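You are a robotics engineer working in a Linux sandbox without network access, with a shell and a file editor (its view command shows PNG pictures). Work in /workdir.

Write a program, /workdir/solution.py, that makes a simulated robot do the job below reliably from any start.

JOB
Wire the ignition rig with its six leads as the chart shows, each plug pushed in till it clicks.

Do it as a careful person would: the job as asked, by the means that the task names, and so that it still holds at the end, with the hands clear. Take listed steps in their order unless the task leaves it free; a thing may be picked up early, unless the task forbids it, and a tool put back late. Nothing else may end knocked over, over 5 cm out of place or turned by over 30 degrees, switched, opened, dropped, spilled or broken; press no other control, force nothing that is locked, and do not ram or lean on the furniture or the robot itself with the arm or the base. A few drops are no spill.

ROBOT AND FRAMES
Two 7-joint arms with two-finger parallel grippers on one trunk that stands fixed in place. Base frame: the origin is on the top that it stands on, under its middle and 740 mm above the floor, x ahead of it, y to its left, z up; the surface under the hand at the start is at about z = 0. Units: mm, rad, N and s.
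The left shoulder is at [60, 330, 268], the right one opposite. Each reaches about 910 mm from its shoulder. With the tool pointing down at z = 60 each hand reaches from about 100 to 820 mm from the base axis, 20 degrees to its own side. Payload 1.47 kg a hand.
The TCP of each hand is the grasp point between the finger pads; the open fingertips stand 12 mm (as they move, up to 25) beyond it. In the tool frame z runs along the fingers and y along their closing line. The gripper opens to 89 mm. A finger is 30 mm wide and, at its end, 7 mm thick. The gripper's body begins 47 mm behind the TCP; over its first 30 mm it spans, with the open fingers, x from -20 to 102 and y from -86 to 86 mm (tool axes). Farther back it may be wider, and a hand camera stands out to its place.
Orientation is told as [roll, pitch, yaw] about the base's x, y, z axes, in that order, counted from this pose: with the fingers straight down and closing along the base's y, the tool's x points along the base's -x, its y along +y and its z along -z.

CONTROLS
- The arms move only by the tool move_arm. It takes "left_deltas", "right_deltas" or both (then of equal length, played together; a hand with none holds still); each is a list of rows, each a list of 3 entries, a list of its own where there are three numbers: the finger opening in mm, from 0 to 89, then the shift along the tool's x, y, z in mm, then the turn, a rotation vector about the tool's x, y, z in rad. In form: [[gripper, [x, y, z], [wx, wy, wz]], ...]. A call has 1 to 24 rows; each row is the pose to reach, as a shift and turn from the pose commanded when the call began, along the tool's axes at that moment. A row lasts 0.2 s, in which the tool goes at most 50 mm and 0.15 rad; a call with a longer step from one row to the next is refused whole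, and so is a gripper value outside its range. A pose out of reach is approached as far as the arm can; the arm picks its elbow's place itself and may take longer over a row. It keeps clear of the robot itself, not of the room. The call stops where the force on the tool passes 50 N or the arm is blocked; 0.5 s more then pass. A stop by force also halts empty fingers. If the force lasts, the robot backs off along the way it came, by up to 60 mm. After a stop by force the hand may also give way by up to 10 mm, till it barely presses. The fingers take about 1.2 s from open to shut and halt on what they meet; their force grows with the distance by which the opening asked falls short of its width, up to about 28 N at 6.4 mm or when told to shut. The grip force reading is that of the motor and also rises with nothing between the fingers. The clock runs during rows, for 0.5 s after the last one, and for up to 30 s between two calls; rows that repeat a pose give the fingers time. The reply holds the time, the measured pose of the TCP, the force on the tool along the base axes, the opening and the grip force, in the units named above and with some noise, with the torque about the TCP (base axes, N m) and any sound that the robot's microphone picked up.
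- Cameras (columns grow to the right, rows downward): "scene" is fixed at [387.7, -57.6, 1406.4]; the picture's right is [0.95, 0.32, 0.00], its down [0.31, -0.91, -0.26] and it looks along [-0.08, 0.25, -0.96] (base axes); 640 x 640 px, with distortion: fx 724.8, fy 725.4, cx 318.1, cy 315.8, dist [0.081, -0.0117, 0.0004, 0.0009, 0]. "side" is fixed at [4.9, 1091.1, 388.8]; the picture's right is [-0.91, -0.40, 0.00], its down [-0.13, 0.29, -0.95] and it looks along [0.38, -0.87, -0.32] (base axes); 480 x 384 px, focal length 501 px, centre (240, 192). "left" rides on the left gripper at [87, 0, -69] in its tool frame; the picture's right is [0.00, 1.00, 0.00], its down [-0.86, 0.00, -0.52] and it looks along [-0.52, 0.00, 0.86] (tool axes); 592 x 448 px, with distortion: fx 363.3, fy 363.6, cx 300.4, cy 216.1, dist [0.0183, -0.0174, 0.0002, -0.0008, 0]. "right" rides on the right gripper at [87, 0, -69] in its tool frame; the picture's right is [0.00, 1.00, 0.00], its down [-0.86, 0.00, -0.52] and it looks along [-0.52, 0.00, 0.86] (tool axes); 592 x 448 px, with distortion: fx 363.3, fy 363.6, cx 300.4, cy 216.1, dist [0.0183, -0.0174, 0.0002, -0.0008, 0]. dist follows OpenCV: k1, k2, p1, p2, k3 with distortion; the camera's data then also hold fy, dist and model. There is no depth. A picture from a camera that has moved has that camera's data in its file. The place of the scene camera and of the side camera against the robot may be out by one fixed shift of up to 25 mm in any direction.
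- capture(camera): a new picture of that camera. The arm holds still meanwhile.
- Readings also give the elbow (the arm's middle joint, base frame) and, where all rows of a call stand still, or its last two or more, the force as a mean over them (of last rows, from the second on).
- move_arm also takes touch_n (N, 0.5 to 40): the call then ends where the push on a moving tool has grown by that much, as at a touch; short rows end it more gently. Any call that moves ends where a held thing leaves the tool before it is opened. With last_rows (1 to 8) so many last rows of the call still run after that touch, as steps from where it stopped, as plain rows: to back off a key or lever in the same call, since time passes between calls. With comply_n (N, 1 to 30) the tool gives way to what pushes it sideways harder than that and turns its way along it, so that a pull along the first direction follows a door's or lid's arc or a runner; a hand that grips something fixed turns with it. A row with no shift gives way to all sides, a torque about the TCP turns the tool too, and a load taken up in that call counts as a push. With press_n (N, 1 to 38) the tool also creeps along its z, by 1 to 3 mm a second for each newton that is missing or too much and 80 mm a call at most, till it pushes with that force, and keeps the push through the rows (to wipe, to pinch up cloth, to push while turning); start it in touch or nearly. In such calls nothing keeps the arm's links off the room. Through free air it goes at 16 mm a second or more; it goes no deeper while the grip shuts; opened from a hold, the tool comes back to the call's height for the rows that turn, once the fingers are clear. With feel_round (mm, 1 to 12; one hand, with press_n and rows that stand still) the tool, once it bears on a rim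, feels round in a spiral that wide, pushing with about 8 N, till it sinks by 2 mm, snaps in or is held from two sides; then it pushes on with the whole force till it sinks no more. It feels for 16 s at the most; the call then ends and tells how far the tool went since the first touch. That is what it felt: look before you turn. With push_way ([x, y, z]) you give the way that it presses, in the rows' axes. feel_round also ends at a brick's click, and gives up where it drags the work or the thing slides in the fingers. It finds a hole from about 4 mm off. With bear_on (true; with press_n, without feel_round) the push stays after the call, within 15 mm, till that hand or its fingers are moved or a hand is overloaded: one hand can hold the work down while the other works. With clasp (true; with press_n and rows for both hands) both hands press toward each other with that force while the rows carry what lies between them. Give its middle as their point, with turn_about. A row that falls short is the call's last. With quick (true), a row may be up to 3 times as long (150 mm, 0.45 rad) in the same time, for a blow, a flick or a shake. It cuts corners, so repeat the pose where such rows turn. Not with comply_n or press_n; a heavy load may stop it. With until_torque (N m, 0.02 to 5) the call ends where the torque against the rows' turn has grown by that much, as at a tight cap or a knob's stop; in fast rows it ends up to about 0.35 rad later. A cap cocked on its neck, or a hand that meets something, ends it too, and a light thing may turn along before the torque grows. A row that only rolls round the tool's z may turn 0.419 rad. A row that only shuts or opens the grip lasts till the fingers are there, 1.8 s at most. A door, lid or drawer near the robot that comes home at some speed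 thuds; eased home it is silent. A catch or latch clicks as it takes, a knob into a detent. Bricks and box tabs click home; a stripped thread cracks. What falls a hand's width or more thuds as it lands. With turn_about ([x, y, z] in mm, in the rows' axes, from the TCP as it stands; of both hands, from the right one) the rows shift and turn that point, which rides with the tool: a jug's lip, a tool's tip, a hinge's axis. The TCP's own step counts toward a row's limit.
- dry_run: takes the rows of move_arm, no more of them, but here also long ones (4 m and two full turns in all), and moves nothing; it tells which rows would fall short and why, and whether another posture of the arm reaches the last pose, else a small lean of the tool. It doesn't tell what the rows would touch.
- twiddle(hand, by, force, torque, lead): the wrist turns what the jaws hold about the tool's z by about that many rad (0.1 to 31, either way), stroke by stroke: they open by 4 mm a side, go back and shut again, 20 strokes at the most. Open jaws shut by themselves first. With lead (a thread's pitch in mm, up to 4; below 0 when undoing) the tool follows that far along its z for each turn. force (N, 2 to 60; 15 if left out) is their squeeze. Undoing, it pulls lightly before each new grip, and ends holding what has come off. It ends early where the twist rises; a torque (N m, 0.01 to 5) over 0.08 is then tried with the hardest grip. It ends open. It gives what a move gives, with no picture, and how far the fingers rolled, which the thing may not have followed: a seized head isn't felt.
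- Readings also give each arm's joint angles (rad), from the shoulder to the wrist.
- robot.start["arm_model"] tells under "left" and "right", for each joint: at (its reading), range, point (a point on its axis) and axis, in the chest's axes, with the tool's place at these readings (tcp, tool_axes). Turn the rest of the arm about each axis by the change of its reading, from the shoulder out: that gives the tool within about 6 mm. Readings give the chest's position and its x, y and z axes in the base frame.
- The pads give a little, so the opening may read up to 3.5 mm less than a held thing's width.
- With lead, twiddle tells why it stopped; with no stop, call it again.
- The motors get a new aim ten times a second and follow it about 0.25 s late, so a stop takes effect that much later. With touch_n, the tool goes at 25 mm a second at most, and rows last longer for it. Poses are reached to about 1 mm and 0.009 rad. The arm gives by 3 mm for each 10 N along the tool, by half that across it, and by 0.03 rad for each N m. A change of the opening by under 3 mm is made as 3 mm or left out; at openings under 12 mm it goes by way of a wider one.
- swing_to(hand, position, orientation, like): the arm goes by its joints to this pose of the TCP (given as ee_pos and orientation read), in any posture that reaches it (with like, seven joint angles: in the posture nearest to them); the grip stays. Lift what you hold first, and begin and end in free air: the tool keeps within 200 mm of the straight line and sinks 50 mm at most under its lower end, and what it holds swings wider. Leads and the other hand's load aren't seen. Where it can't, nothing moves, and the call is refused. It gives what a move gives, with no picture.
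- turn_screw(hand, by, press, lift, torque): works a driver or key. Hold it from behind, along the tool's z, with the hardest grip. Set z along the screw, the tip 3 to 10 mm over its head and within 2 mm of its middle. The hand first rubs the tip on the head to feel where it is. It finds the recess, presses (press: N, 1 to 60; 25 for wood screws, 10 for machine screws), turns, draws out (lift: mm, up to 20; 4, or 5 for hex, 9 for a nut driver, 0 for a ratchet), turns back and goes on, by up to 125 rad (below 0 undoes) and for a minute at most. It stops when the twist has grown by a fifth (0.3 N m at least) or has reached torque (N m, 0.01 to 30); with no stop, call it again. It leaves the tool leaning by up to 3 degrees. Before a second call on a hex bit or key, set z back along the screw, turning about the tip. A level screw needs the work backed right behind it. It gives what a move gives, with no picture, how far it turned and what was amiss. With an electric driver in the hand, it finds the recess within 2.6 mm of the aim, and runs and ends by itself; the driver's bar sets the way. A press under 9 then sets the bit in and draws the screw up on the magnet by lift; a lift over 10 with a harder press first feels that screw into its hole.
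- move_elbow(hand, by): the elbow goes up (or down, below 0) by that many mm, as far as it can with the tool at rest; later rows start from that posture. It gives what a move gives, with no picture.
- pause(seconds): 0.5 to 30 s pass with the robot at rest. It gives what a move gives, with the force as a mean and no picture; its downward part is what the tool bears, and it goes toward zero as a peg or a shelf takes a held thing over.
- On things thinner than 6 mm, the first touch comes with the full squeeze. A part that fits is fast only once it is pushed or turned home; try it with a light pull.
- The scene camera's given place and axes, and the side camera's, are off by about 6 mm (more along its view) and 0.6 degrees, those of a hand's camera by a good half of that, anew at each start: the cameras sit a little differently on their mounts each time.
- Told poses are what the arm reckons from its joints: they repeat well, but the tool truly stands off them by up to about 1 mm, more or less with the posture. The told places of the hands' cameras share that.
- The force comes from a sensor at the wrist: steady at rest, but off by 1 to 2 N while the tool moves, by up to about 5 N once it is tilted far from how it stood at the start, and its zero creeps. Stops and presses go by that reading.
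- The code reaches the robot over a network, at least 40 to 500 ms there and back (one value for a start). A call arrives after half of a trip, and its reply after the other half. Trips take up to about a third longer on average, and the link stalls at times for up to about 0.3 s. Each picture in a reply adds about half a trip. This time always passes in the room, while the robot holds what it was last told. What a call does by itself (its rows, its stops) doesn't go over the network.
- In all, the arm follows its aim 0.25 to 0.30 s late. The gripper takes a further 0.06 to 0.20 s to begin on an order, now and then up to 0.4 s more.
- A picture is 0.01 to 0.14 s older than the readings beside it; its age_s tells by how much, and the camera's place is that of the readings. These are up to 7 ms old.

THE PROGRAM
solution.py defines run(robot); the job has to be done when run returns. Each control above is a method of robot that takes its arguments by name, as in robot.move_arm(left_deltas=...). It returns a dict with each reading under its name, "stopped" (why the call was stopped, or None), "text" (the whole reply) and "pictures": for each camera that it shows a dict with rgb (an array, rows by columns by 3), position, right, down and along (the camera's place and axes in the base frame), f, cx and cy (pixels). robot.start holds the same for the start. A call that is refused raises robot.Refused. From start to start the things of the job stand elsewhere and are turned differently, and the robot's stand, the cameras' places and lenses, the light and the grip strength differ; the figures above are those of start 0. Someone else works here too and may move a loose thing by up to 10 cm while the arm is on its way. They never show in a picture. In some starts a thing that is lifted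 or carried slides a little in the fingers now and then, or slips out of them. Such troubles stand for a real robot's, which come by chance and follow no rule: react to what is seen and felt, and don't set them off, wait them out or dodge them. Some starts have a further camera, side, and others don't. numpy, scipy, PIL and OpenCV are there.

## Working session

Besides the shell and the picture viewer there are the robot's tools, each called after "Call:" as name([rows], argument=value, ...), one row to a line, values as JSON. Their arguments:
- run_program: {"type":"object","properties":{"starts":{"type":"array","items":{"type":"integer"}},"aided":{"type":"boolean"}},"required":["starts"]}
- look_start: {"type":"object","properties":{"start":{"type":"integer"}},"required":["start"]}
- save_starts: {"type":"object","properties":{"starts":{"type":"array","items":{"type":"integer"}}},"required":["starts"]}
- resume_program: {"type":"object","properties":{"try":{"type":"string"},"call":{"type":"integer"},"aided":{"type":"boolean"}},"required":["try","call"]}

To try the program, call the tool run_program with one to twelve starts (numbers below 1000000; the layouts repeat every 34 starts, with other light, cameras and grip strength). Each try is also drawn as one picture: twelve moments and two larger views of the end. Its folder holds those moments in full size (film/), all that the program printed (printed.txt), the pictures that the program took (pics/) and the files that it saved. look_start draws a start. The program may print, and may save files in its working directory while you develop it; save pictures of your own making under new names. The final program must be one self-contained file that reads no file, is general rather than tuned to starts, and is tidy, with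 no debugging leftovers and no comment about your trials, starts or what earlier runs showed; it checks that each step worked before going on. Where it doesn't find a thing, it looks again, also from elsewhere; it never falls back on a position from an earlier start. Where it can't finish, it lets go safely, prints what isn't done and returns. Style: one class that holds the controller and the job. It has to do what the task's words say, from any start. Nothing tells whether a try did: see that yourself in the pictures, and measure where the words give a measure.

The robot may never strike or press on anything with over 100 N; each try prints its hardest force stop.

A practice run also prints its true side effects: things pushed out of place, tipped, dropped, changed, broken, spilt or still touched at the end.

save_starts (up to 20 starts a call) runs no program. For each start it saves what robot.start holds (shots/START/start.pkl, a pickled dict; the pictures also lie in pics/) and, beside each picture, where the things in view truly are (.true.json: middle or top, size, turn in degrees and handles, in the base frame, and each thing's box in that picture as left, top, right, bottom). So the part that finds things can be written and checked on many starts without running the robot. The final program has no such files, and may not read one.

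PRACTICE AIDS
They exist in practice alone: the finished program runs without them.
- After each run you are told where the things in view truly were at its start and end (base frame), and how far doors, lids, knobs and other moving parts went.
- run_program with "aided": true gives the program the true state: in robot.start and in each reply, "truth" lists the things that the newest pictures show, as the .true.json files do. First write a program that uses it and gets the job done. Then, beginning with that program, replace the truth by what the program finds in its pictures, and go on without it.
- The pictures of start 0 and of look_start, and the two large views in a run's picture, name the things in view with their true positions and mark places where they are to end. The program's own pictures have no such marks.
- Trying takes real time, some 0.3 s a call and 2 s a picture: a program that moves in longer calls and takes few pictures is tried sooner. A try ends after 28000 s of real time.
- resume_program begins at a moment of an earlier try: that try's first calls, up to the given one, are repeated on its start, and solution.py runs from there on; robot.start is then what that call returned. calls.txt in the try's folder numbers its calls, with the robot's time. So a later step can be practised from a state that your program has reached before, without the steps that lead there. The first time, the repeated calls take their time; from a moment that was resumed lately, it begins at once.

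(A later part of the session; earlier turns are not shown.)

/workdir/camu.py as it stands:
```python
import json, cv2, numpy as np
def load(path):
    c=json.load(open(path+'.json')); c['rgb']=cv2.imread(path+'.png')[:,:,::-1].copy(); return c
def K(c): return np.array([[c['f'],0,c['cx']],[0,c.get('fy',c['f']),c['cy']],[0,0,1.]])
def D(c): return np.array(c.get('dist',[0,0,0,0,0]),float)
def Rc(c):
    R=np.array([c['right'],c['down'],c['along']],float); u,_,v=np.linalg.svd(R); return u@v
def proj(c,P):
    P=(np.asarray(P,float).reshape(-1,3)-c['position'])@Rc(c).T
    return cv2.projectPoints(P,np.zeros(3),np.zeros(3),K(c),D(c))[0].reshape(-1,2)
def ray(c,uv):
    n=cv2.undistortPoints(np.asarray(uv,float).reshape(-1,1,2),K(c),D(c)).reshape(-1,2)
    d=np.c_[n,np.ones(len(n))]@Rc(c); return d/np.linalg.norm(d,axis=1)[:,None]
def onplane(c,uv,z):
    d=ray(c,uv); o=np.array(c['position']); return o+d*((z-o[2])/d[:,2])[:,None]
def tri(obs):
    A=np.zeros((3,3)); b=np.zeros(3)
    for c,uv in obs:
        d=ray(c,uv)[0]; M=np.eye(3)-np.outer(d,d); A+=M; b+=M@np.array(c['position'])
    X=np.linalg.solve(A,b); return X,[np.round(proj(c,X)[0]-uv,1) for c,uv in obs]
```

```bash
cd /workdir; cat src/p7_plan.py src/p8_hand.py src/p9_job.py
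```

```text
    # ------------------------------------------------------------ planning

    def solids(self, without=None):
        """The rig and the plugs as points, with a radius for each."""
        def slab(x0, x1, y0, y1, z, step=6):
            xs, ys = (np.linspace(a, b, int((b - a) / step) + 2) for a, b in ((x0, x1), (y0, y1)))
            return np.array(list(itertools.product(xs, ys, [z])))

        parts = [slab(-BOARD[0], BOARD[0], -BOARD[1], BOARD[1], 11, 14), slab(-89, -39, -86, 86, MOUTH_Z)]
        for y in (-150, 150):
            parts += [slab(-100, -66, y - 32, y + 32, 52), slab(-66, -24, y - 32, y + 32, MOUTH_Z)]
        for post in CHART_POSTS:
            x, y = SOCKETS[post]
            cylinder = slab(CYLINDER_X - 35, CYLINDER_X + 35, y - 35, y + 35, CYLINDER_Z + 1)
            parts += [slab(x - 13, x + 13, y - 13, y + 13, MOUTH_Z),
                      cylinder[np.hypot(cylinder[:, 0] - CYLINDER_X, cylinder[:, 1] - y) < 35]]
        points = [self.from_rig(np.concatenate(parts))]
        radii = [np.zeros(len(points[0]))]
        for plug in self.loose + list(self.seated.values()):
            if plug is not without:
                points.append(plug.front + np.array([8, -3, -9, -15, -21, -26, -34, -42])[:, None] * plug.axis)
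                radii.append([2, 7, 7, 7, 7, 7, 4, 2])
        return np.concatenate(points), np.concatenate(radii)

    def hand_gaps(self, positions, tools, opening, points):
        """The distance of each of the hand's boxes from each point, for an array of poses."""
        local = np.float32((points - positions[..., None, :]) @ tools)
        x, y, z = local[..., 0], abs(local[..., 1]), local[..., 2]
        return np.stack([np.sqrt(np.maximum(np.maximum(x0 - x, x - x1), 0) ** 2
                                 + np.maximum(y - half - widens * opening / 2, 0) ** 2
                                 + np.maximum(np.maximum(z0 - z, z - z1), 0) ** 2)
                         for x0, x1, half, z0, z1, widens, _ in HAND_BOXES.tolist()], -1)

    def tightness(self, positions, tools, opening, solids, cords):
        """What it costs to have the hand at some poses, one after another; inf where it would hit something."""
        points, radii = solids
        near = np.linalg.norm(points - positions.reshape(-1, 3).mean(0), axis=1) < 260
        gaps = (self.hand_gaps(positions, tools, opening, points[near]) - radii[near, None]).min(-2, initial=99)
        rise = tools[..., 2, :, None]
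        x0, x1, half, z0, z1, widens, wanted = HAND_BOXES.T
        floor = (positions[..., 2:] + np.minimum(x0 * rise[..., 0, :], x1 * rise[..., 0, :])
                 - (half + widens * opening / 2) * abs(rise[..., 1, :]) + np.minimum(z0 * rise[..., 2, :], z1 * rise[..., 2, :]))
        ease = (np.minimum(gaps, floor) / wanted).min(-2)
        cost = np.where(ease.min(-1) < 1, np.inf, 0.6 * (np.clip((4 - ease) / 3, 0, 1) ** 2).sum(-1))
        if len(cords):
            brushed = np.clip(1 - self.hand_gaps(positions, tools, opening, cords) / 10, 0, 1).max(-3)
            cost += 0.12 * brushed.max(-1).sum(-1) + 0.3 * brushed[..., :2].max(-1).sum(-1)
        return cost

    def cord_points(self, plug, own):
        """The points of the known cords; of this plug's own, if wanted, those away from the plug."""
        points = [np.zeros((0, 3))]
        for cord in self.cords:
            if not self.holds(cord.ends, plug):
                points.append(cord.points)
            elif own:
                points.append(cord.points[8:] if cord.ends[0] is plug else cord.points[:-8])
        return np.concatenate(points)

    def hold_on(self, plug, slant, roll):
        """A way to hold a plug. The fingers lie at the angle slant to it, with the hand's camera
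        on top if that is positive; roll turns the hand round the plug from straight above.

        Its frame has the plug's axis and the side that the hand leans to as its first columns;
        tool and tcp are the hand's axes and place in that frame."""
        side, top = self.across(plug.axis)
        top = np.cos(roll) * top + np.sin(roll) * side
        sine, cosine, sign = np.sin(abs(slant)), np.cos(slant), np.sign(slant)
        x, z = sign * np.array([sine, cosine, 0]), np.array([cosine, -sine, 0])
        tool = np.column_stack([x, np.cross(z, x), z])
        back = max(21.5, 2 * FINGER_HALF * sine + 3.0)
        depth = np.clip((plug.front - back * plug.axis)[2] - 0.9, 5.6, 7.5)
        return Item(slant=slant, roll=roll, front=plug.front, tool=tool,
                    frame=np.column_stack([plug.axis, top, np.cross(plug.axis, top)]),
                    tcp=np.array([-back, -depth, 0]) - tool @ [-sign * FINGER_HALF, 0, FINGER_END])

    @staticmethod
    def hand_at(hold, front, frame):
        """The hand's pose when the plug that it holds has this one."""
        return front + frame @ hold.tcp, frame @ hold.tool

    def approach(self, hold, distances):
        """The hand's poses at these distances before it takes the plug."""
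        position, tool = self.hand_at(hold, hold.front, hold.frame)
        way = self.unit(1.5 * UP - tool[:, 2])
        return position + np.multiply.outer(distances, way), np.broadcast_to(tool, np.shape(distances) + (3, 3))

    def tipped(self, frame, goal, twists, shares):
        """A plug's frame on its way to pointing down into a socket, or to lying level at another goal,
        while it turns by twists about the vertical."""
        if goal.socket:
            tipping = self.unit(np.cross(frame[:, 0], -UP)) * np.arccos(np.clip(-frame[2, 0], -1, 1))
        else:
            side = self.unit(frame[:, 2] * [1, 1, 0])
            tipping = Rotation.from_matrix(np.column_stack([np.cross(UP, side), UP, side]) @ frame.T).as_rotvec()
        turning = self.turn(np.multiply.outer(np.multiply.outer(twists, shares), UP))
        return turning @ self.turn(np.multiply.outer(shares, tipping)) @ frame

    def goal_for(self, plug, socket, front=None):
        """Where a plug is to go, and how high it is carried there."""
        front, cords = self.mouth(socket) if socket else front, self.cord_points(plug, False)
        ends = np.array([plug.front, front + 0.1]) * [1, 1, 0]
        crossed = cords[self.rod_gap(cords * [1, 1, 0], *ends, 50) < 0, 2].max(initial=0)
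        over_rig = self.box_gap(self.to_rig(np.linspace(*ends, 20))[:, :2], -np.array(BOARD), BOARD).min() < 10
        return Item(socket=socket, front=front, height=np.clip(crossed + 25, 110 if over_rig else 50, HIGHEST_CARRY))

    def carry(self, hold, goal, twists, count):
        """The hand's poses from over the plug's place to over the goal."""
        shares = np.linspace(0, 1, count + 1)
        start = np.r_[hold.front[:2], max(goal.height, hold.front[2] + 30)]
        fronts = start + shares[:, None] * (np.r_[goal.front[:2], goal.height] - start)
        return self.hand_at(hold, fronts, self.tipped(hold.frame, goal, twists, shares))

    def visit(self, hold, goal, twists):
        """The hand's poses down to the goal and, having let go, away from it."""
        position, tool = self.hand_at(hold, goal.front, self.tipped(hold.frame, goal, twists, np.ones(1)))
        rises, backs = np.array([[50, 25, 0, 0, 0, 40, 90], [0, 0, 0, 15, 30, 30, 30]])[..., None]
        return position + rises * UP - backs * tool[..., 2], np.repeat(tool, len(rises), -3)

    def holds_on(self, plug, slants):
        """The holds on a plug that leave the hand room, each with its cost."""
        solids, cords, holds = self.solids(plug), self.cord_points(plug, True), []
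        rolls = [0.0] if self.middle(plug)[2] < 10 else np.radians(np.arange(-180, 180, 22.5))
        for (slant, dislike), roll in itertools.product(slants.items(), rolls):
            hold = self.hold_on(plug, np.radians(slant), roll)
            positions, tools = self.approach(hold, np.array([0, 12, 30, 60]))
            if tools[0, 2, 2] < -0.4:
                hold.cost = dislike + abs(tools[0, 2, 1]) + self.tightness(positions, tools, TAKE_OPEN, solids, cords)
                holds.append(hold)
        return sorted((hold for hold in holds if np.isfinite(hold.cost)), key=lambda hold: hold.cost)[:10]

    def twist_costs(self, hold, plug, goal):
        """The turns about the vertical that bring the hand to the goal with room to spare, and their costs."""
        twists = np.radians(np.arange(-180, 180, 10))
        if not goal.socket:
            level = self.tipped(hold.frame, goal, 0.0, 1.0)[:, 0]
            twists = np.array([np.arctan2(np.cross(level, goal.axis)[2], level @ goal.axis)])
        cost = self.tightness(*(part[:, :5] for part in self.visit(hold, goal, twists)), LEAVE_OPEN,
                              self.solids(plug), self.cord_points(plug, False))
        twists, cost = np.r_[twists, twists - np.copysign(2 * np.pi, twists)], np.r_[cost, cost]
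        cost += 0.12 * twists ** 2
        good = np.isfinite(cost) & (abs(twists) < 4.2)
        return twists[good], cost[good]

    def strain(self, hand, q, hold, goal, twists):
        """What it costs the arm to do the whole move from these postures before the plug; inf if it can't."""
        down = [np.broadcast_to(part, (len(q),) + part.shape) for part in self.approach(hold, np.array([60, 30, 0, 40]))]
        parts = zip(down, self.carry(hold, goal, twists, 16), self.visit(hold, goal, twists))
        _, room, gap = self.rehearse(hand, q, *(np.concatenate(part, 1) for part in parts), TAKE_OPEN,
                                     other=self.parked[HANDS[hand == "left"]])
        return np.where((room > 0.05) & (gap > 3), 4 * np.maximum(0.3 - room, 0) + np.maximum(35 - gap, 0) / 20, np.inf)

    def plans(self, plug, goal, holds, ceiling=6.0, spread=1.2):
        """Ways to take a plug to a goal by one of these holds that cost about as little as the best."""
        plans = []
        for hold in holds:
            if hold.cost > ceiling:
                break
            twists, costs = self.twist_costs(hold, plug, goal)
            for hand in HANDS:
                cost = hold.cost + costs + 0.4 * (hand != self.active)
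                if not (cost < ceiling).any():
                    continue
                starts = self.postures(hand, *self.approach(hold, np.array([100])))[0]
                starts = starts[self.clearance(hand, starts, TAKE_OPEN, other=self.parked[HANDS[hand == "left"]]) > 15]
                if not len(starts):
                    continue
                start, turn = np.array(list(itertools.product(range(len(starts)), np.flatnonzero(cost < ceiling)))).T
                q, twist = starts[start], twists[turn]
                cost = cost[turn] + self.strain(hand, q, hold, goal, twist) + 0.2 * abs(q[:, 2])
                order = np.argsort(cost)
                kinds = np.c_[np.round(twist / 0.6), np.round(q[:, 6] / 3)][order]
                plans += [Item(hand=hand, plug=plug, goal=goal, hold=hold, q=q[i], twist=twist[i], cost=cost[i])
                          for i in order[np.unique(kinds, axis=0, return_index=True)[1]] if cost[i] < ceiling]
                ceiling = min([ceiling] + [plan.cost + spread for plan in plans])
        return plans

    def plug_in_plans(self, plug, socket, **limits):
        return self.plans(plug, self.goal_for(plug, socket), self.holds_on(plug, SLANTS), **limits)

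    def spots(self, plug, anchor):
        """Free places and headings on the table for a plug whose cord comes from anchor, the handiest first."""
        places = self.from_rig(list(itertools.product(range(-240, 161, 40), range(-400, 401, 40), [PLUG_RADIUS])))
        fronts, axes = np.repeat(places, 12, 0), np.tile(self.heading(np.arange(12) * np.pi / 6), (len(places), 1))
        bodies = fronts[:, None] + np.array([10, -15, -40])[:, None] * axes[:, None]
        board = self.box_gap(self.to_rig(bodies)[..., :2], -np.array(BOARD), BOARD).min(1)
        free = (board > 25) & (self.room_gap(bodies).min(1) > 70)
        for other in self.loose:
            free &= (other is plug) | (np.linalg.norm(bodies - self.middle(other), axis=-1).min(1) > 42)
        reach = (bodies[:, 2] - anchor) * [1, 1, 0]
        length = np.linalg.norm(reach, axis=1)
        bend = np.arccos(np.clip((self.unit(reach) * axes).sum(1), -1, 1))
        cost = (np.linalg.norm(fronts - plug.front, axis=1) / 200 + 0.5 * bend ** 2 + 0.2 * (1 - axes @ plug.axis)
                + np.maximum(190 - length, 0) / 80 + np.maximum(90 - board, 0) / 60)
        return [Item(front=fronts[i], axis=axes[i], cost=cost[i])
                for i in np.argsort(cost) if free[i] and length[i] < 265 and bend[i] < 1.7]

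    def shift_plans(self, plug, socket, anchor):
        """Ways to lay a plug elsewhere, so that it can be taken to its socket from there."""
        holds, plans, tried = self.holds_on(plug, SHIFT_SLANTS), [], []
        loose, cords = self.loose, self.cords
        for spot in self.spots(plug, anchor) if holds else ():
            if len(tried) == 60 or len({id(plan.goal) for plan in plans}) == 4:
                break
            if any(np.linalg.norm(spot.front - other.front) < 60 and spot.axis @ other.axis > 0.95 for other in tried):
                continue
            tried.append(spot)
            laid = Item(colour=plug.colour, front=spot.front, axis=spot.axis)
            self.loose = [other for other in loose if other is not plug]
            self.cords = [cord for cord in cords if not self.holds(cord.ends, plug)]
            onward = min([plan.cost for plan in self.plug_in_plans(laid, socket, ceiling=3.5, spread=0)], default=None)
            self.loose, self.cords = loose, cords
            if onward is not None:
                goal = self.goal_for(plug, None, spot.front + 2 * UP)
                goal.axis = spot.axis
                for plan in self.plans(plug, goal, holds, spread=0.6):
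                    plan.cost += spot.cost + onward
                    plans.append(plan)
        return plans

    # ------------------------------------------------- taking and plugging in

    def plug_in_hand(self, hand, hold):
        """The front and the frame of the held plug, as the hand stands now."""
        position, tool = self.pose(hand)
        frame = tool @ hold.tool.T
        return position - frame @ hold.tcp, frame

    def get_ready(self, plans):
        """Takes a hand to the start of the best plan that the robot can follow, and returns that plan."""
        tried = []
        for plan in sorted(plans, key=lambda plan: plan.cost):
            if len(tried) == 6 or any(plan.hand == hand and abs(plan.q - q).max() < 0.2 for hand, q in tried):
                continue
            tried.append((plan.hand, plan.q))
            self.note("plan", plan.hand, plan.plug.colour, self.to_rig(plan.plug.front).round(), "to", plan.socket, "slant %.0f roll %.0f twist %.0f height %.0f cost %.1f (hold %.1f)" % (*np.degrees([plan.hold.slant, plan.hold.roll, plan.twist]), plan.hold.height, plan.cost, plan.hold.cost))  #DBG
            if not self.use(plan.hand) or not (self.calibrated(plan.hand) or self.calibrate([plan.hand])):
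                continue
            self.grip(plan.hand, TAKE_OPEN)
            if not self.travel(plan.hand, plan.q, self.approach(plan.hold, 100)):
                continue
            path = [self.approach(plan.hold, distance) for distance in (50, 0, 40)]
            path += list(zip(*self.carry(plan.hold, plan.socket, plan.twist, 12)))
            if self.in_reach(plan.hand, path + list(zip(*self.visit(plan.hold, plan.socket, plan.twist)))):
                return plan
        return None

    def close_on(self, plan):
        """Goes down to a plug, looking at it again on the way, and shuts the fingers on it."""
        hand, plug, hold = plan.hand, plan.plug, plan.hold
        views = [self.capture(hand)]
        for distance in (45, 14):
            if self.move(hand, self.approach(hold, distance), step=15, touch_n=8):
                return None
            views.append(self.capture(hand))
            seen = self.settled(views, self.fit_plug(views, plug.colour, plug.front, plug.axis, trust=(3, 0.15)))
            self.note("   seen", distance, (seen.front - plug.front) @ hold.frame, np.degrees(seen.axis @ hold.frame[:, 1:]), "support %.2f" % seen.support, seen.views, "pic", self.shots)  #DBG
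            if seen.support < 0.5 or np.linalg.norm(seen.front - plan.plug.front) > 8:
                return None
            plug, hold = seen, self.hold_on(seen, hold.slant, hold.roll)
        self.move(hand, self.approach(hold, 14))
        self.move(hand, self.approach(hold, 0), step=2.5, touch_n=5)
        self.note("   at plug", self.pose(hand)[0] - self.approach(hold, 0)[0], self.force(hand))  #DBG
        position = self.pose(hand)[0]
        if np.linalg.norm(position - self.approach(hold, 0)[0]) > 3:
            return None
        hold.tcp, hold.height = (position - hold.front) @ hold.frame * [1, 1, 0], plan.hold.height
        self.grip(hand, 0.0)
        self.note("   width", self.state[hand + "_gripper_width"], self.state[hand + "_grasp_force"])  #DBG
        return hold if self.gripping(hand) else None

    def gripping(self, hand):
        return abs(self.state[hand + "_gripper_width"] - 2 * PLUG_RADIUS) < 2.5

    def see_hold(self, hand, hold, colour):
        """A picture of the held plug, with how far it shows the pin's tip from its reckoned place."""
        view = self.capture(hand)
        front, frame = self.plug_in_hand(hand, hold)
        seen = self.fit_plug([view], colour, front, frame[:, 0], frame[:, 2], trust=(3, 0.2))
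        T = [t for t in self.truth if "plug" in t["name"]]; c = front + frame[:, 0] * (PIN_LENGTH[colour] - BOOT_END) / 2; T = sorted(T, key=lambda t: np.linalg.norm(t["centre"] - c))[:1]  #DBG
        self.note("   in hand", (seen.front - front) @ frame, np.degrees(seen.axis @ frame[:, 1:]), "support %.2f" % seen.support, self.state[hand + "_gripper_width"], "pic", self.shots, *[("truth", (t["centre"] - c) @ frame, t.get("tilt"), round(float(np.degrees(np.arccos(-frame[2, 0]))))) for t in T])  #DBG
        import pickle; pickle.dump((view.name, front, frame, colour, self.mount, self.rig, T), open("hand_%03d.pkl" % self.shots, "wb"))  #DBG
        miss = seen.front + PIN_LENGTH[colour] * seen.axis - front - PIN_LENGTH[colour] * frame[:, 0]
        sight = self.unit(front - self.placed(view)[0])
        view.miss = (miss - (miss @ sight) * sight) @ frame if seen.support > 0.5 else np.zeros(3)
        return view

    def sight_socket(self, views, socket):
        """A socket's mouth as the marks round it place it in these pictures."""
        marks = [mark for mark in self.rig_marks().values() if np.hypot(*np.subtract(mark[0][:2], SOCKETS[socket])) < 70]
        found = [(view, self.from_rig(mark[0]), self.find_mark(view, mark, 4)) for view in views for mark in marks]
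        found = [sighting for sighting in found if sighting[2] is not None]

        def misses(shift):
            return np.concatenate([self.project(view, place + shift) - pixel for view, place, pixel in found] + [shift / 1.2])

        fit = least_squares(misses, np.zeros(3), loss="cauchy")
        self.note("   socket", fit.x, len(found), "marks, off", np.linalg.norm(fit.fun[:-3].reshape(-1, 2), axis=1).round(1))  #DBG
        return self.mouth(socket) + fit.x

    def push_home(self, hand, hold, colour, mouth, frame):
        """Feels for the hole with the pin and pushes the plug in; tells whether it clicked."""
        def over(offset, height):
            return self.hand_at(hold, mouth + frame[:, 1:] @ offset + height * UP, frame)

        def height():
            return self.plug_in_hand(hand, hold)[0][2] - mouth[2]

        pin, self.heard = PIN_LENGTH[colour], ""
        for offset in PROBES:
            self.move(hand, over(offset, pin + 3.5))
            rest = self.force(hand)
            self.move(hand, over(offset, 1), step=1, touch_n=7)
            self.note("   probe", offset, "depth %.1f" % (pin - height()), (self.force(hand) - rest) @ frame)  #DBG
            if not self.gripping(hand):
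                return False
            if pin - height() > 3 or "snap" in self.heard:
                break
            self.shift(hand, UP * (pin + 3.5 - height()))
        else:
            return False
        offset = ((self.plug_in_hand(hand, hold)[0] - mouth) @ frame)[1:]
        for level in np.arange(min(height(), 4) - 3, -14, -1.5):
            if "snap" in self.heard or (self.force(hand) - rest)[2] > 32:
                break
            self.move(hand, over(offset, level))
            self.note("   push %.1f" % level, "front", (self.plug_in_hand(hand, hold)[0] - mouth) @ frame, (self.force(hand) - rest) @ frame)  #DBG
        self.move(hand, self.pose(hand))
        return "snap" in self.heard

    def withdraw(self, hand):
        """Opens the fingers and takes the hand back along them and then up."""
        self.grip(hand, LEAVE_OPEN)
        position, tool = self.aim[hand]
        back = position - 30 * tool[:, 2]
        self.move(hand, (back, tool), (back + 90 * UP, tool), step=10, touch_n=6)

    def carry_out(self, plan):
        """Takes a plug and pushes it into its socket; tells whether it clicked home."""
        hand, colour = plan.hand, plan.plug.colour
        hold = self.close_on(plan)
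        if hold is None:
            self.grip(hand, TAKE_OPEN)
            self.move(hand, self.approach(plan.hold, 100))
            return False
        way = [self.approach(hold, 40)] + list(zip(*self.carry(hold, plan.socket, plan.twist, 12)))
        frame = self.tipped(hold.frame, plan.twist, 1.0)
        self.see_hold(hand, hold, colour)  #DBG
        clicked = False
        if not self.move(hand, *way, step=15) and self.gripping(hand):
            views = [self.see_hold(hand, hold, colour)]
            for height in (45, 6):
                self.move(hand, self.hand_at(hold, self.mouth(plan.socket) + (PIN_LENGTH[colour] + height) * UP, frame),
                          step=10, touch_n=6)
                views.append(self.see_hold(hand, hold, colour))
            mouth = self.sight_socket(views, plan.socket) - frame @ views[-1].miss * [1, 1, 0]
            clicked = self.gripping(hand) and self.push_home(hand, hold, colour, mouth, frame)
            self.see_hold(hand, hold, colour)  #DBG
            if not clicked and self.gripping(hand):
                self.move(hand, *way[::-1], step=15)
                self.move(hand, self.approach(hold, 3), step=5, touch_n=4)
        self.withdraw(hand)
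        self.loose = [plug for plug in self.loose if plug is not plan.plug]
        if clicked:
            self.seated[plan.socket] = Item(colour=colour, front=self.mouth(plan.socket), axis=-UP)
        self.note("RESULT", plan.socket, clicked)  #DBG
        return clicked

    # ------------------------------------------------------------- the job

    def find_rig(self):
        views = [self.make_view(name, picture) for name, picture in self.robot.start["pictures"].items()]
        score, self.rig = max((self.search_rig(view) for view in views), key=lambda found: found[0])
        self.parked = {hand: self.parking(hand) for hand in HANDS}
        return self.calibrate(HANDS)

    def wires(self):
        """The chart's wires as (colour, socket, socket), or None if it can't be read."""
        for y, rise in ((0, 1.0), (70, 0.7), (-70, 0.7), (0, 1.6)):
            views = self.look(self.from_rig([240, y, 135]), self.from_rig([-1, 0, rise]) - self.rig[:3], 420)
            for i in range(len(views)):
                score, chart = self.find_chart(views[i:] + views[:i])
                posts = self.read_chart(views, chart) if score > 0.6 else None
                self.note("chart", score, chart, posts)  #DBG
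                if posts:
                    self.chart = chart
                    return [("orange", post, number) for number, post in sorted(posts.items())] + [
                        ("red", "battery", "3V"), ("blue", "switch", "SW")]
        return None

    def fellow(self, plug):
        """The plug at the other end of this one's cord, if that is known."""
        for cord in self.cords:
            if self.holds(cord.ends, plug):
                return cord.ends[cord.ends[0] is plug]
        return None

    def candidates(self, wire):
        """The loose plugs that may go into the wire's next socket."""
        colour, *sockets = wire
        plugs = [plug for plug in self.loose if plug.colour == colour]
        begun = [self.seated[socket] for socket in sockets if socket in self.seated]
        if colour != "orange":
            return plugs
        if begun:
            return [plug for plug in plugs if self.fellow(plug) is begun[0]]
        return [plug for plug in plugs if self.holds(plugs, self.fellow(plug))
                and np.linalg.norm(plug.front - self.mouth(sockets[0])) < 380]

    def search(self, wire):
        """Looks round the wire's end of the rig till it finds a plug for it."""
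        side = np.sign(SOCKETS[wire[1]][1])
        places = [(60, 330), (-130, 290), (0, 160), (170, 260), (-190, 130), (-60, 460), (150, 460), (0, 0)]
        for x, y in places if wire[0] == "orange" else [places[1], places[0]] + places[2:]:
            if self.candidates(wire):
                break
            self.survey(self.from_rig([x, side * y, 0]))
        return self.candidates(wire)

    def wire_up(self, wire):
        """Plugs both ends of a lead in; tells whether that is done."""
        for _ in range(7):
            empty = [socket for socket in wire[1:] if socket not in self.seated]
            plugs = self.search(wire) if empty else []
            if not plugs:
                break
            plan = self.get_ready([plan for plug in plugs for plan in self.plans(plug, empty[0])])
            if plan is None:
                self.note("NO PLAN", wire)  #DBG
                break
            clicked = self.carry_out(plan)
            self.survey((plan.plug.front + self.mouth(plan.socket)) / 2 if clicked else plan.plug.front)
        return all(socket in self.seated for socket in wire[1:])

    def work(self):
        if not self.find_rig():
            return print("Not done: the rig wasn't found.")
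        wires = self.wires()
        if wires is None:
            return print("Not done: the chart couldn't be read.")
        wires.sort(key=lambda wire: (-np.sign(SOCKETS[wire[1]][1]), wire[0] != "orange", abs(SOCKETS[wire[1]][1])))
        left = [wire for wire in wires if not self.wire_up(wire)]
        for hand in HANDS:
            self.park(hand)
        for colour, first, second in left:
            print(f"Not done: the {colour} lead from {first} to {second}.")
```

```bash
cd /workdir; cat dev.py show.py t_np.py ed.py build.py; ls runs; ls runs/008_start0 | head -50
```

```text
import glob,pickle,json,time,sys,re,numpy as np,cv2
from camu import load
from mont import mont
def source(): return ''.join(open(f).read() for f in sorted(glob.glob('/workdir/src/p*.py')))
exec(compile(source(),'src_all','exec'))
class Fake:
    class Refused(Exception): pass
    def __init__(s,n): s.start=pickle.load(open(f'/workdir/shots/{n}/start.pkl','rb'))
def offline(n): return Wiring(Fake(n))
def pics(w,run,cam='*'):
    out={}
    for f in sorted(glob.glob(f'/workdir/runs/{run}/pics/*_{cam}.png')):
        k=f.split('/')[-1][:-4]; out[k]=w.make_view(k.split('_')[1],load(f[:-4]))
    return out
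np.set_printoptions(precision=2,suppress=True,linewidth=200)
def restore(run,n,k):
    w=offline(n); d=pickle.load(open(f'/workdir/runs/{run}_start{n}/stock_{k:03d}.pkl','rb'))
    w.rig,w.mount,w.chart,w.loose,w.seated,w.cords,J=d[:7]
    w.parked={h:w.parking(h) for h in HANDS}
    w.state=dict(w.state)
    for h in HANDS: w.state[h+'_joint angles']=J[h]
    w.active=max(HANDS,key=lambda h:abs(J[h]-w.parked[h])[:6].max())
    return w
def desc(w,p): return '%s %s az %.0f pitch %.0f'%(p.colour,w.to_rig(p.front).round(),(np.degrees(np.arctan2(p.axis[1],p.axis[0])-w.rig[3])+180)%360-180,np.degrees(np.arcsin(-p.axis[2])))
from dev import *
# show.py run start stock : the last three pictures of that stock with what is known drawn in
run,n=sys.argv[1],int(sys.argv[2]); ims=[]
for k in map(int,sys.argv[3:]):
    w=restore(run,n,k); F=[f for f in sorted(glob.glob(f'runs/{run}_start{n}/pics/*.png')) if '/000_' not in f][k-3:k]
    for f in F[:int(os.environ.get('NV',2))] if (os:=__import__('os')) else 0:
        v=w.make_view(f[:-4].split('_')[-1],load(f[:-4])); im=cv2.resize(cv2.imread(f),None,fx=1.5,fy=1.5,interpolation=cv2.INTER_CUBIC)
        for c in w.cords:
            for p in w.project(v,c.points)*1.5: cv2.circle(im,tuple(map(int,p)),1,(255,0,255),-1)
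        for p in w.loose:
            a,b=(w.project(v,[p.front,p.front-28*p.axis])*1.5).astype(int); cv2.arrowedLine(im,tuple(b),tuple(a),(0,255,255),1)
        ims.append(im)
mont(ims,2,'v/show.png')
from dev import *
run=sys.argv[1]
for n in map(int,sys.argv[2:]):
    stocks=sorted(glob.glob(f'runs/{run}_start{n}/stock*'))
    L=open(f'runs/{run}_start{n}/printed.txt').read().split('\n')
    cnt=0; 
    for i,l in enumerate(L):
        if re.match(r' *[\d.]+    (plug|seated|cord) ',l) and not re.match(r' *[\d.]+    (plug|seated|cord) ',L[i-1]): cnt+=1
        if 'NO PLAN' in l:
            wire=eval(l.split('NO PLAN')[1]); k=int(stocks[cnt-1][-7:-4]); w=restore(run,n,k)
            so=[s for s in wire[1:] if s not in w.seated][0]
            print(n,k,wire,so)
            for p in w.candidates(wire):
                if not w.has_room(p): continue
                t=time.time(); P=sorted(w.plug_in_plans(p,so),key=lambda p:p.cost); print('  ',desc(w,p),'direct',len(P),[round(x.cost,1) for x in P[:3]],'%.1fs'%(time.time()-t))
                f=w.fellow(p); t=time.time(); P=sorted(w.shift_plans(p,so,f.front-BOOT_END*f.axis if f else p.front-100*p.axis),key=lambda p:p.cost)
                print('      shift',len(P),'%.1fs'%(time.time()-t))
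                for x in P[:2]: print('        ',x.hand,'slant %.0f roll %.0f twist %.0f'%tuple(np.degrees([x.hold.slant,x.hold.roll,x.twist])),w.to_rig(x.goal.front).round(),'cost %.1f'%x.cost)
def sub(f,a,b,c=1):
    f='/workdir/src/'+f; s=open(f).read(); assert s.count(a)>=1,(f,a); assert c==0 or s.count(a)==1,('many',f,a); open(f,'w').write(s.replace(a,b))
def cut(f,a,b,new):
    """replace from the start of a up to (not including) b; b None = to the end"""
    f='/workdir/src/'+f; s=open(f).read(); i=s.index(a); j=len(s) if b is None else s.index(b,i+1); open(f,'w').write(s[:i]+new+s[j:])
import glob,sys,re
s=''.join(open(f).read() for f in sorted(glob.glob('/workdir/src/p*.py')))
if len(sys.argv)>1 and sys.argv[1]!='final': s+=open(sys.argv[1]).read()
else: s+=open('/workdir/src/run.py').read()
if 'final' in sys.argv: s=''.join(l for l in s.splitlines(True) if '#DBG' not in l)
open('/workdir/solution.py','w').write(s); compile(s,'s','exec'); print(len(s.splitlines()),'lines')
003_start0
004_start0
005_start0
006_start10
006_start16
006_start31
006_start5
007_start16
007_start31
007_start5
008_start0
008_start16
008_start31
008_start5
calls.txt
film
film.png
hand_013.pkl
hand_014.pkl
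hand_015.pkl
hand_016.pkl
hand_017.pkl
hand_024.pkl
hand_025.pkl
hand_026.pkl
hand_027.pkl
hand_028.pkl
hand_035.pkl
hand_036.pkl
hand_037.pkl
hand_038.pkl
hand_039.pkl
hand_046.pkl
hand_047.pkl
hand_048.pkl
hand_049.pkl
hand_050.pkl
hand_057.pkl
hand_058.pkl
hand_059.pkl
hand_060.pkl
hand_061.pkl
hand_071.pkl
hand_072.pkl
hand_073.pkl
hand_074.pkl
hand_075.pkl
hand_082.pkl
hand_083.pkl
hand_084.pkl
hand_085.pkl
hand_086.pkl
hand_093.pkl
hand_094.pkl
hand_095.pkl
hand_096.pkl
hand_097.pkl
hand_104.pkl
hand_105.pkl
hand_106.pkl
hand_107.pkl
hand_108.pkl
hand_115.pkl
hand_116.pkl
```

View /workdir/start0/pics/000_scene.png

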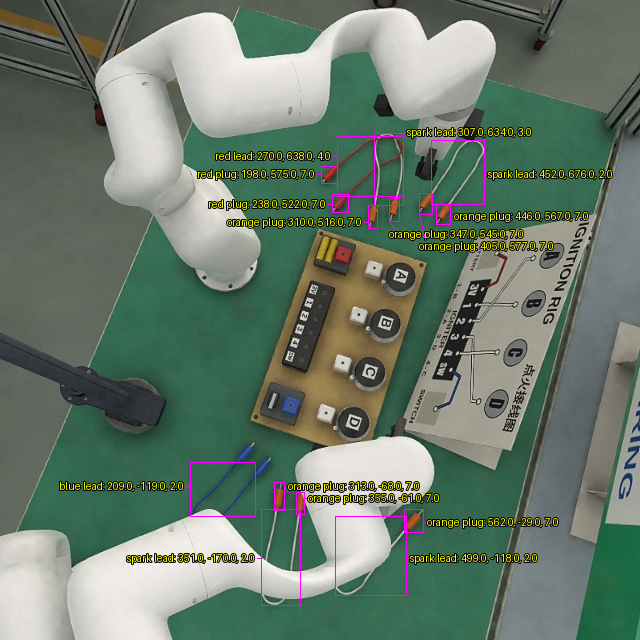

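View /workdir/runs/008_start0/film.png

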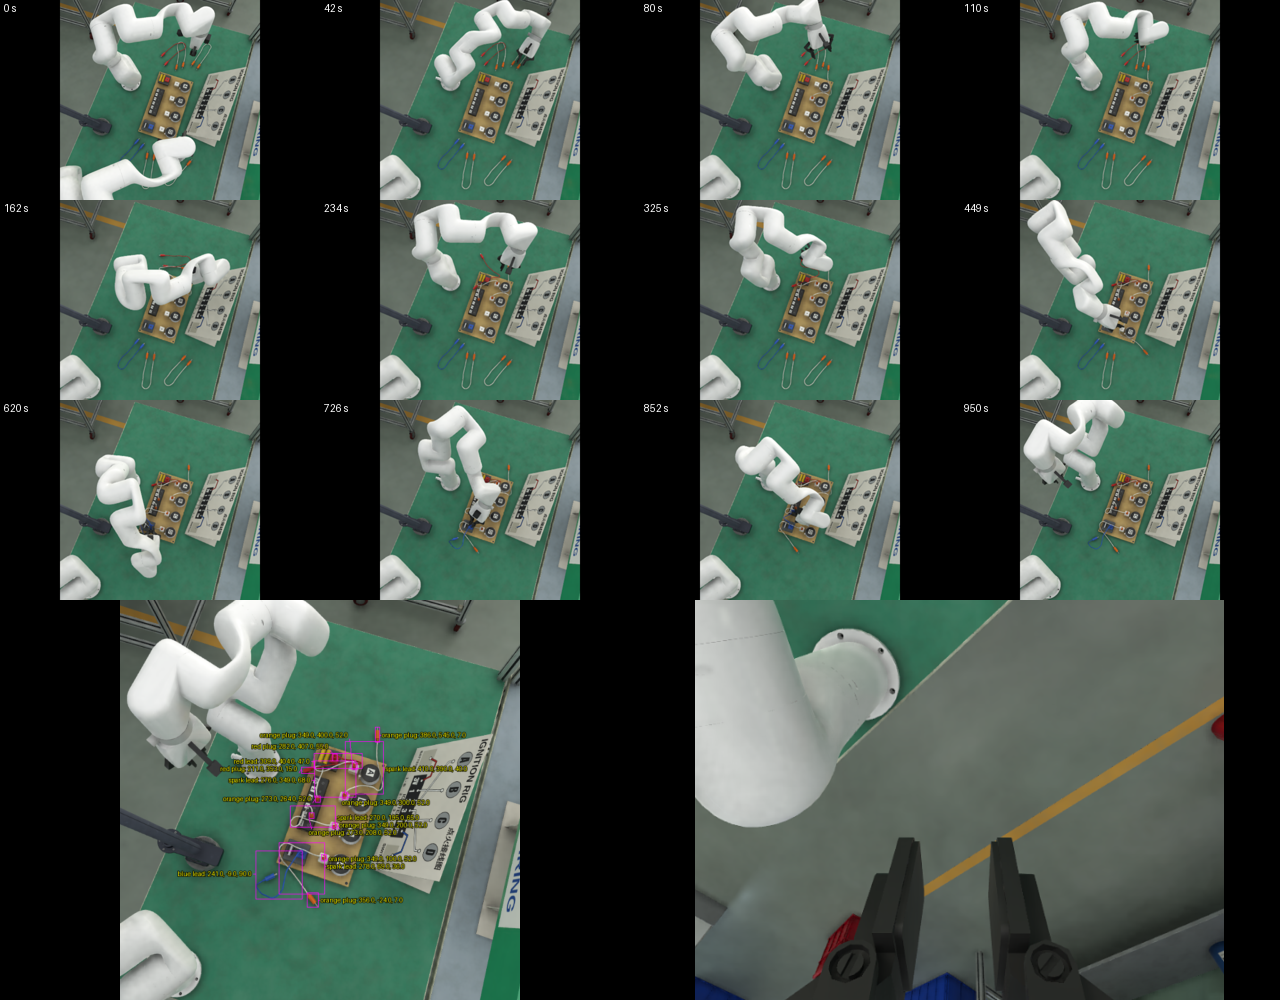

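```bash
cd /workdir; grep -E "RESULT|NO PLAN|plan |Not done|no route|refused|dry" runs/008_start*/printed.txt | cut -c1-220
```

```text
runs/008_start0/printed.txt:  25.0 plan left orange [115. 305.   7.] to B slant 35 roll 0 twist 0 height 110 cost 0.5 (hold 0.5)
runs/008_start0/printed.txt:  75.1 RESULT B True
runs/008_start0/printed.txt:  84.3 plan left orange [ 53. 306.   7.] to 1 slant 55 roll 0 twist -220 height 110 cost 3.4 (hold 1.3)
runs/008_start0/printed.txt:  95.9    dry run: left hand would fall short: row 14, 15, 16, 17, 18, 19, 20, 21, 22, 23 (row 14: the arm would meet the robot's body; short by 7.0 mm and 1.484 rad; another posture of the ar
runs/008_start0/printed.txt:  95.9 plan left orange [ 53. 306.   7.] to 1 slant 55 roll 0 twist -220 height 110 cost 3.4 (hold 1.3)
runs/008_start0/printed.txt: 100.1    dry run: left hand would fall short: row 14, 15, 16, 17, 18, 19, 20, 21, 22, 23 (row 14: the arm would meet the robot's body; short by 7.0 mm and 1.484 rad; another posture of the ar
runs/008_start0/printed.txt: 100.1 plan left orange [ 53. 306.   7.] to 1 slant 55 roll 0 twist -220 height 110 cost 3.5 (hold 1.3)
runs/008_start0/printed.txt: 104.6    dry run: left hand would fall short: row 14, 15, 16, 17, 18, 19, 20, 21, 22, 23 (row 14: the arm would meet the robot's body; short by 7.0 mm and 1.484 rad; another posture of the ar
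runs/008_start0/printed.txt: 104.6 NO PLAN ('orange', 'B', '1')
runs/008_start0/printed.txt: 104.6 plan left orange [-18. 255.   7.] to A slant 35 roll 0 twist 90 height 110 cost 0.9 (hold 0.5)
runs/008_start0/printed.txt: 162.0 RESULT A True
runs/008_start0/printed.txt: 170.6 plan left orange [ 46. 277.   7.] to 2 slant 35 roll 0 twist -50 height 110 cost 2.3 (hold 1.4)
runs/008_start0/printed.txt: 217.3 RESULT 2 True
runs/008_start0/printed.txt: 227.7 plan left red [-145.  322.    7.] to battery slant 45 roll 0 twist -60 height 110 cost 1.2 (hold 0.8)
runs/008_start0/printed.txt: 324.5 RESULT battery False
runs/008_start0/printed.txt: 331.7 plan left red [-122.  315.    7.] to battery slant -75 roll 0 twist -20 height 110 cost 3.6 (hold 2.5)
runs/008_start0/printed.txt: 379.5 RESULT battery True
runs/008_start0/printed.txt: 387.1 NO PLAN ('red', 'battery', '3V')
runs/008_start0/printed.txt: 396.9 plan left orange [ 196. -249.    7.] to C slant 35 roll 0 twist 30 height 110 cost 0.7 (hold 0.5)
runs/008_start0/printed.txt: 446.6 RESULT C True
runs/008_start0/printed.txt: 454.4 plan left orange [ 205. -238.    7.] to 4 slant 55 roll 0 twist -100 height 110 cost 2.0 (hold 1.3)
runs/008_start0/printed.txt: 501.1 RESULT 4 True
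runs/008_start0/printed.txt: 508.8 plan left orange [ -21. -305.    7.] to D slant 45 roll 0 twist -60 height 110 cost 1.2 (hold 0.8)
runs/008_start0/printed.txt: 558.2 RESULT D True
runs/008_start0/printed.txt: 569.1 NO PLAN ('orange', 'D', '3')
runs/008_start0/printed.txt: 569.1 plan left blue [ -60. -265.    7.] to switch slant 45 roll 0 twist 10 height 124 cost 4.0 (hold 0.8)
runs/008_start0/printed.txt: 581.7    dry run: left hand would fall short: row 1, 2, 3 (row 1: the arm would meet the other arm; short by 50.0 mm and 0.0 rad; another posture of the arm reaches the last pose)
runs/008_start0/printed.txt: 581.7 plan left blue [ -60. -265.    7.] to switch slant 45 roll 0 twist 10 height 124 cost 4.1 (hold 0.8)
runs/008_start0/printed.txt: 584.2    swing refused: it found no way there; nothing moved
runs/008_start0/printed.txt: 584.2 plan left blue [ -99. -249.    7.] to switch slant 55 roll 0 twist -140 height 124 cost 5.6 (hold 1.3)
runs/008_start0/printed.txt: 677.3 RESULT switch False
runs/008_start0/printed.txt: 684.6 plan left blue [ -47. -250.    7.] to switch slant 45 roll 0 twist 0 height 124 cost 4.0 (hold 0.8)
runs/008_start0/printed.txt: 766.8 RESULT switch True
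runs/008_start0/printed.txt: 776.1 plan left blue [-107. -242.    7.] to SW slant 35 roll 0 twist -50 height 119 cost 3.8 (hold 3.6)
runs/008_start0/printed.txt: 876.7 RESULT SW False
runs/008_start0/printed.txt: 883.9 plan right blue [-110. -241.    7.] to SW slant 35 roll 0 twist -60 height 117 cost 4.9 (hold 2.9)
runs/008_start0/printed.txt: 897.4    no route right [ 0.   -0.6   0.9   2.64  1.86  0.79 -2.11] [ 1.   -0.64  0.29  3.06 -1.91  0.25  2.36]
runs/008_start0/printed.txt: 897.4 plan left blue [-110. -241.    7.] to SW slant 45 roll 0 twist -120 height 117 cost 4.9 (hold 3.4)
runs/008_start0/printed.txt: 924.9 plan right blue [-110. -241.    7.] to SW slant 35 roll 0 twist -140 height 117 cost 5.5 (hold 2.8)
runs/008_start0/printed.txt: 929.7    no route right [-0.61 -0.95 -0.01  2.15 -0.01  1.95 -1.49] [ 0.84 -0.71  0.6   3.07 -2.06  0.21  2.7 ]
runs/008_start0/printed.txt: 929.7 plan left blue [-110. -241.    7.] to SW slant 55 roll 0 twist -190 height 117 cost 5.7 (hold 4.1)
runs/008_start0/printed.txt: 934.8    dry run: left hand would fall short: row 16, 17, 18, 19, 20, 21, 22, 23 (row 16: the arm would meet the robot's body; short by 5.0 mm and 1.868 rad; another posture of the arm reache
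runs/008_start0/printed.txt: 934.8 plan left blue [-110. -241.    7.] to SW slant 55 roll 0 twist -190 height 117 cost 5.9 (hold 4.1)
runs/008_start0/printed.txt: 939.6    dry run: left hand would fall short: row 16, 17, 18, 19, 20, 21, 22, 23 (row 16: the arm would meet the robot's body; short by 5.0 mm and 1.868 rad; another posture of the arm reache
runs/008_start0/printed.txt: 939.6 plan left blue [-110. -241.    7.] to SW slant 55 roll 0 twist -200 height 117 cost 6.0 (hold 4.1)
runs/008_start0/printed.txt: 944.0    dry run: left hand would fall short: row 15, 16, 17, 18, 19, 20, 21, 22, 23 (row 15: the arm would meet the robot's body; short by 3.0 mm and 1.344 rad; another posture of the arm re
runs/008_start0/printed.txt: 944.0 plan right blue [-110. -241.    7.] to SW slant 45 roll 0 twist -120 height 117 cost 6.1 (hold 3.4)
runs/008_start0/printed.txt: 948.3    no route right [-0.61 -0.95 -0.01  2.15 -0.01  1.95 -1.49] [ 1.01 -0.62  0.17  3.05 -1.74  0.19  2.09]
runs/008_start0/printed.txt: 948.3 plan left blue [-110. -241.    7.] to SW slant -55 roll 0 twist 170 height 117 cost 7.2 (hold 4.3)
runs/008_start0/printed.txt: 949.6    no route left [ 1.8  -0.95  0.04  2.15  0.03  1.95  1.43] [ 0.4   0.36  1.17  2.17 -0.73  1.43 -0.4 ]
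runs/008_start0/printed.txt: 949.6 NO PLAN ('blue', 'switch', 'SW')
runs/008_start0/printed.txt:Not done: the orange lead from B to 1.
runs/008_start0/printed.txt:Not done: the red lead from battery to 3V.
runs/008_start0/printed.txt:Not done: the orange lead from D to 3.
runs/008_start0/printed.txt:Not done: the blue lead from switch to SW.
runs/008_start16/printed.txt:  24.9 plan right orange [ 15. 244.   7.] to B slant -55 roll 0 twist -20 height 110 cost 1.5 (hold 1.5)
runs/008_start16/printed.txt:  70.6 RESULT B True
runs/008_start16/printed.txt:  77.3 NO PLAN ('orange', 'B', '1')
runs/008_start16/printed.txt:  77.3 plan right orange [138. 269.   7.] to A slant -65 roll 0 twist -180 height 110 cost 3.1 (hold 1.8)
runs/008_start16/printed.txt: 137.6 RESULT A True
runs/008_start16/printed.txt: 144.9 NO PLAN ('orange', 'A', '2')
runs/008_start16/printed.txt: 144.9 plan right red [-30. 308.   7.] to battery slant -65 roll 0 twist -200 height 110 cost 6.0 (hold 1.8)
runs/008_start16/printed.txt: 206.8 RESULT battery True
runs/008_start16/printed.txt: 213.8 NO PLAN ('red', 'battery', '3V')
runs/008_start16/printed.txt: 224.8 plan right orange [ 143. -284.    7.] to C slant 45 roll 0 twist -20 height 110 cost 1.0 (hold 0.8)
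runs/008_start16/printed.txt: 282.9 RESULT C True
runs/008_start16/printed.txt: 290.3 plan right orange [ 137. -264.    7.] to 4 slant 55 roll 0 twist -90 height 110 cost 1.6 (hold 1.3)
runs/008_start16/printed.txt: 349.8 RESULT 4 True
runs/008_start16/printed.txt: 358.7 plan right orange [  -5. -272.    7.] to D slant -65 roll 0 twist 110 height 110 cost 2.3 (hold 1.8)
runs/008_start16/printed.txt: 405.2 RESULT D True
runs/008_start16/printed.txt: 412.4 plan right orange [  32. -242.    7.] to 3 slant 35 roll 22 twist 110 height 110 cost 1.2 (hold 0.6)
runs/008_start16/printed.txt: 458.1 RESULT 3 True
runs/008_start16/printed.txt: 467.9 plan right blue [-165. -282.    7.] to switch slant 45 roll 0 twist -160 height 110 cost 1.9 (hold 0.8)
runs/008_start16/printed.txt: 563.8 RESULT switch False
runs/008_start16/printed.txt: 573.0 plan right blue [-171. -283.    7.] to switch slant 45 roll 0 twist -140 height 110 cost 1.7 (hold 0.8)
runs/008_start16/printed.txt: 619.4 RESULT switch True
runs/008_start16/printed.txt: 631.2 NO PLAN ('blue', 'switch', 'SW')
runs/008_start16/printed.txt:Not done: the orange lead from B to 1.
runs/008_start16/printed.txt:Not done: the orange lead from A to 2.
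runs/008_start16/printed.txt:Not done: the red lead from battery to 3V.
runs/008_start16/printed.txt:Not done: the blue lead from switch to SW.
runs/008_start31/printed.txt:  25.7 plan left orange [ 45. 259.   7.] to B slant 35 roll 0 twist 0 height 110 cost 0.8 (hold 0.6)
runs/008_start31/printed.txt:  81.5 RESULT B True
runs/008_start31/printed.txt:  90.6 plan left orange [-13. 241.   6.] to 1 slant 35 roll 0 twist -60 height 110 cost 0.8 (hold 0.4)
runs/008_start31/printed.txt: 143.4 RESULT 1 True
runs/008_start31/printed.txt: 151.7 plan left orange [ 79. 248.   7.] to A slant 35 roll 0 twist 10 height 110 cost 0.5 (hold 0.5)
runs/008_start31/printed.txt: 221.7 RESULT A False
runs/008_start31/printed.txt: 229.1 plan left orange [ 92. 251.   7.] to A slant 35 roll -22 twist 0 height 110 cost 1.2 (hold 1.0)
runs/008_start31/printed.txt: 286.5 RESULT A False
runs/008_start31/printed.txt: 294.2 plan left orange [ 90. 253.   7.] to A slant 35 roll -22 twist 0 height 110 cost 1.4 (hold 1.1)
runs/008_start31/printed.txt: 340.7 RESULT A True
runs/008_start31/printed.txt: 349.0 plan left orange [122. 262.   7.] to 2 slant 55 roll 0 twist -150 height 110 cost 3.4 (hold 1.9)
runs/008_start31/printed.txt: 400.9 RESULT 2 True
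runs/008_start31/printed.txt: 410.2 plan left red [-94. 249.   7.] to battery slant 35 roll 0 twist 170 height 134 cost 2.0 (hold 0.5)
runs/008_start31/printed.txt: 515.1 RESULT battery False
runs/008_start31/printed.txt: 522.6 plan left red [-101.  223.    7.] to battery slant 35 roll 0 twist 160 height 134 cost 2.3 (hold 0.5)
runs/008_start31/printed.txt: 550.9 plan left red [-101.  223.    7.] to battery slant 35 roll 0 twist 60 height 134 cost 5.6 (hold 0.5)
runs/008_start31/printed.txt: 579.9 plan left red [-87. 251.   7.] to battery slant 45 roll 0 twist 170 height 134 cost 1.8 (hold 0.3)
runs/008_start31/printed.txt: 684.2 RESULT battery False
runs/008_start31/printed.txt: 691.3 plan left red [-85. 255.   7.] to battery slant 35 roll 0 twist 180 height 134 cost 2.2 (hold 0.5)
runs/008_start31/printed.txt: 795.0 RESULT battery False
runs/008_start31/printed.txt: 802.4 plan left red [-82. 256.   7.] to battery slant 35 roll 0 twist 180 height 134 cost 2.2 (hold 0.5)
runs/008_start31/printed.txt: 861.2 RESULT battery True
runs/008_start31/printed.txt: 870.8 NO PLAN ('red', 'battery', '3V')
runs/008_start31/printed.txt: 884.0 plan left orange [   6. -271.    7.] to C slant 35 roll 0 twist 10 height 110 cost 0.5 (hold 0.5)
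runs/008_start31/printed.txt: 889.6    swing refused: it found no way there; nothing moved
runs/008_start31/printed.txt: 889.6 plan left orange [ 195. -208.    7.] to C slant 35 roll 0 twist 20 height 110 cost 0.5 (hold 0.5)
runs/008_start31/printed.txt: 936.2 RESULT C True
runs/008_start31/printed.txt: 946.3 NO PLAN ('orange', 'C', '4')
runs/008_start31/printed.txt: 946.3 NO PLAN ('orange', 'D', '3')
runs/008_start31/printed.txt: 946.3 plan left blue [-133. -260.    7.] to switch slant 35 roll 0 twist -60 height 110 cost 1.5 (hold 0.5)
runs/008_start31/printed.txt:1039.4 RESULT switch True
runs/008_start31/printed.txt:1049.7 plan left blue [-181. -265.    7.] to SW slant 45 roll 0 twist 40 height 110 cost 1.0 (hold 0.9)
runs/008_start31/printed.txt:1143.1 RESULT SW False
runs/008_start31/printed.txt:1150.4 plan left blue [-177. -279.    7.] to SW slant 55 roll 0 twist -10 height 110 cost 1.5 (hold 1.4)
runs/008_start31/printed.txt:1245.4 RESULT SW False
runs/008_start31/printed.txt:1252.7 plan left blue [-173. -276.    7.] to SW slant 55 roll 0 twist -20 height 110 cost 1.4 (hold 1.4)
runs/008_start31/printed.txt:1328.1 RESULT SW True
runs/008_start31/printed.txt:Not done: the red lead from battery to 3V.
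runs/008_start31/printed.txt:Not done: the orange lead from C to 4.
runs/008_start31/printed.txt:Not done: the orange lead from D to 3.
runs/008_start5/printed.txt:  30.1 plan left orange [  3. 246.   7.] to B slant 35 roll 0 twist -10 height 110 cost 0.5 (hold 0.5)
runs/008_start5/printed.txt:  80.2 RESULT B True
runs/008_start5/printed.txt:  89.8 plan left orange [ 61. 251.   7.] to 1 slant -55 roll 0 twist 40 height 110 cost 1.4 (hold 1.3)
runs/008_start5/printed.txt: 137.1 RESULT 1 True
runs/008_start5/printed.txt: 145.1 plan left orange [140. 236.   7.] to A slant -75 roll 0 twist -150 height 110 cost 3.3 (hold 2.5)
runs/008_start5/printed.txt: 195.2 RESULT A True
runs/008_start5/printed.txt: 205.3 plan left orange [ 81. 241.   7.] to 2 slant 45 roll 0 twist -160 height 110 cost 1.5 (hold 0.6)
runs/008_start5/printed.txt: 253.3 RESULT 2 True
runs/008_start5/printed.txt: 262.7 plan left red [-154.  166.    7.] to battery slant 35 roll 0 twist 20 height 110 cost 0.7 (hold 0.5)
runs/008_start5/printed.txt: 310.2 RESULT battery True
runs/008_start5/printed.txt: 319.6 plan left red [-201.  164.    7.] to 3V slant -65 roll 0 twist -80 height 110 cost 2.5 (hold 1.9)
runs/008_start5/printed.txt: 365.1 RESULT 3V True
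runs/008_start5/printed.txt: 382.4 plan left orange [   1. -307.    7.] to C slant -65 roll 0 twist 150 height 110 cost 3.2 (hold 1.8)
runs/008_start5/printed.txt: 431.8 RESULT C True
runs/008_start5/printed.txt: 512.1 plan left orange [  87. -263.    7.] to D slant -65 roll 0 twist 60 height 110 cost 2.7 (hold 1.8)
runs/008_start5/printed.txt: 574.9 RESULT D False
runs/008_start5/printed.txt: 584.4 plan left orange [  88. -265.    7.] to D slant 45 roll 0 twist -50 height 110 cost 1.5 (hold 1.4)
runs/008_start5/printed.txt: 635.1 RESULT D True
runs/008_start5/printed.txt: 644.1 plan left orange [ 128. -267.    7.] to 3 slant -55 roll 0 twist -70 height 110 cost 1.5 (hold 1.2)
runs/008_start5/printed.txt: 698.2 RESULT 3 True
runs/008_start5/printed.txt: 709.2 NO PLAN ('blue', 'switch', 'SW')
runs/008_start5/printed.txt:Not done: the orange lead from C to 4.
runs/008_start5/printed.txt:Not done: the blue lead from switch to SW.
```

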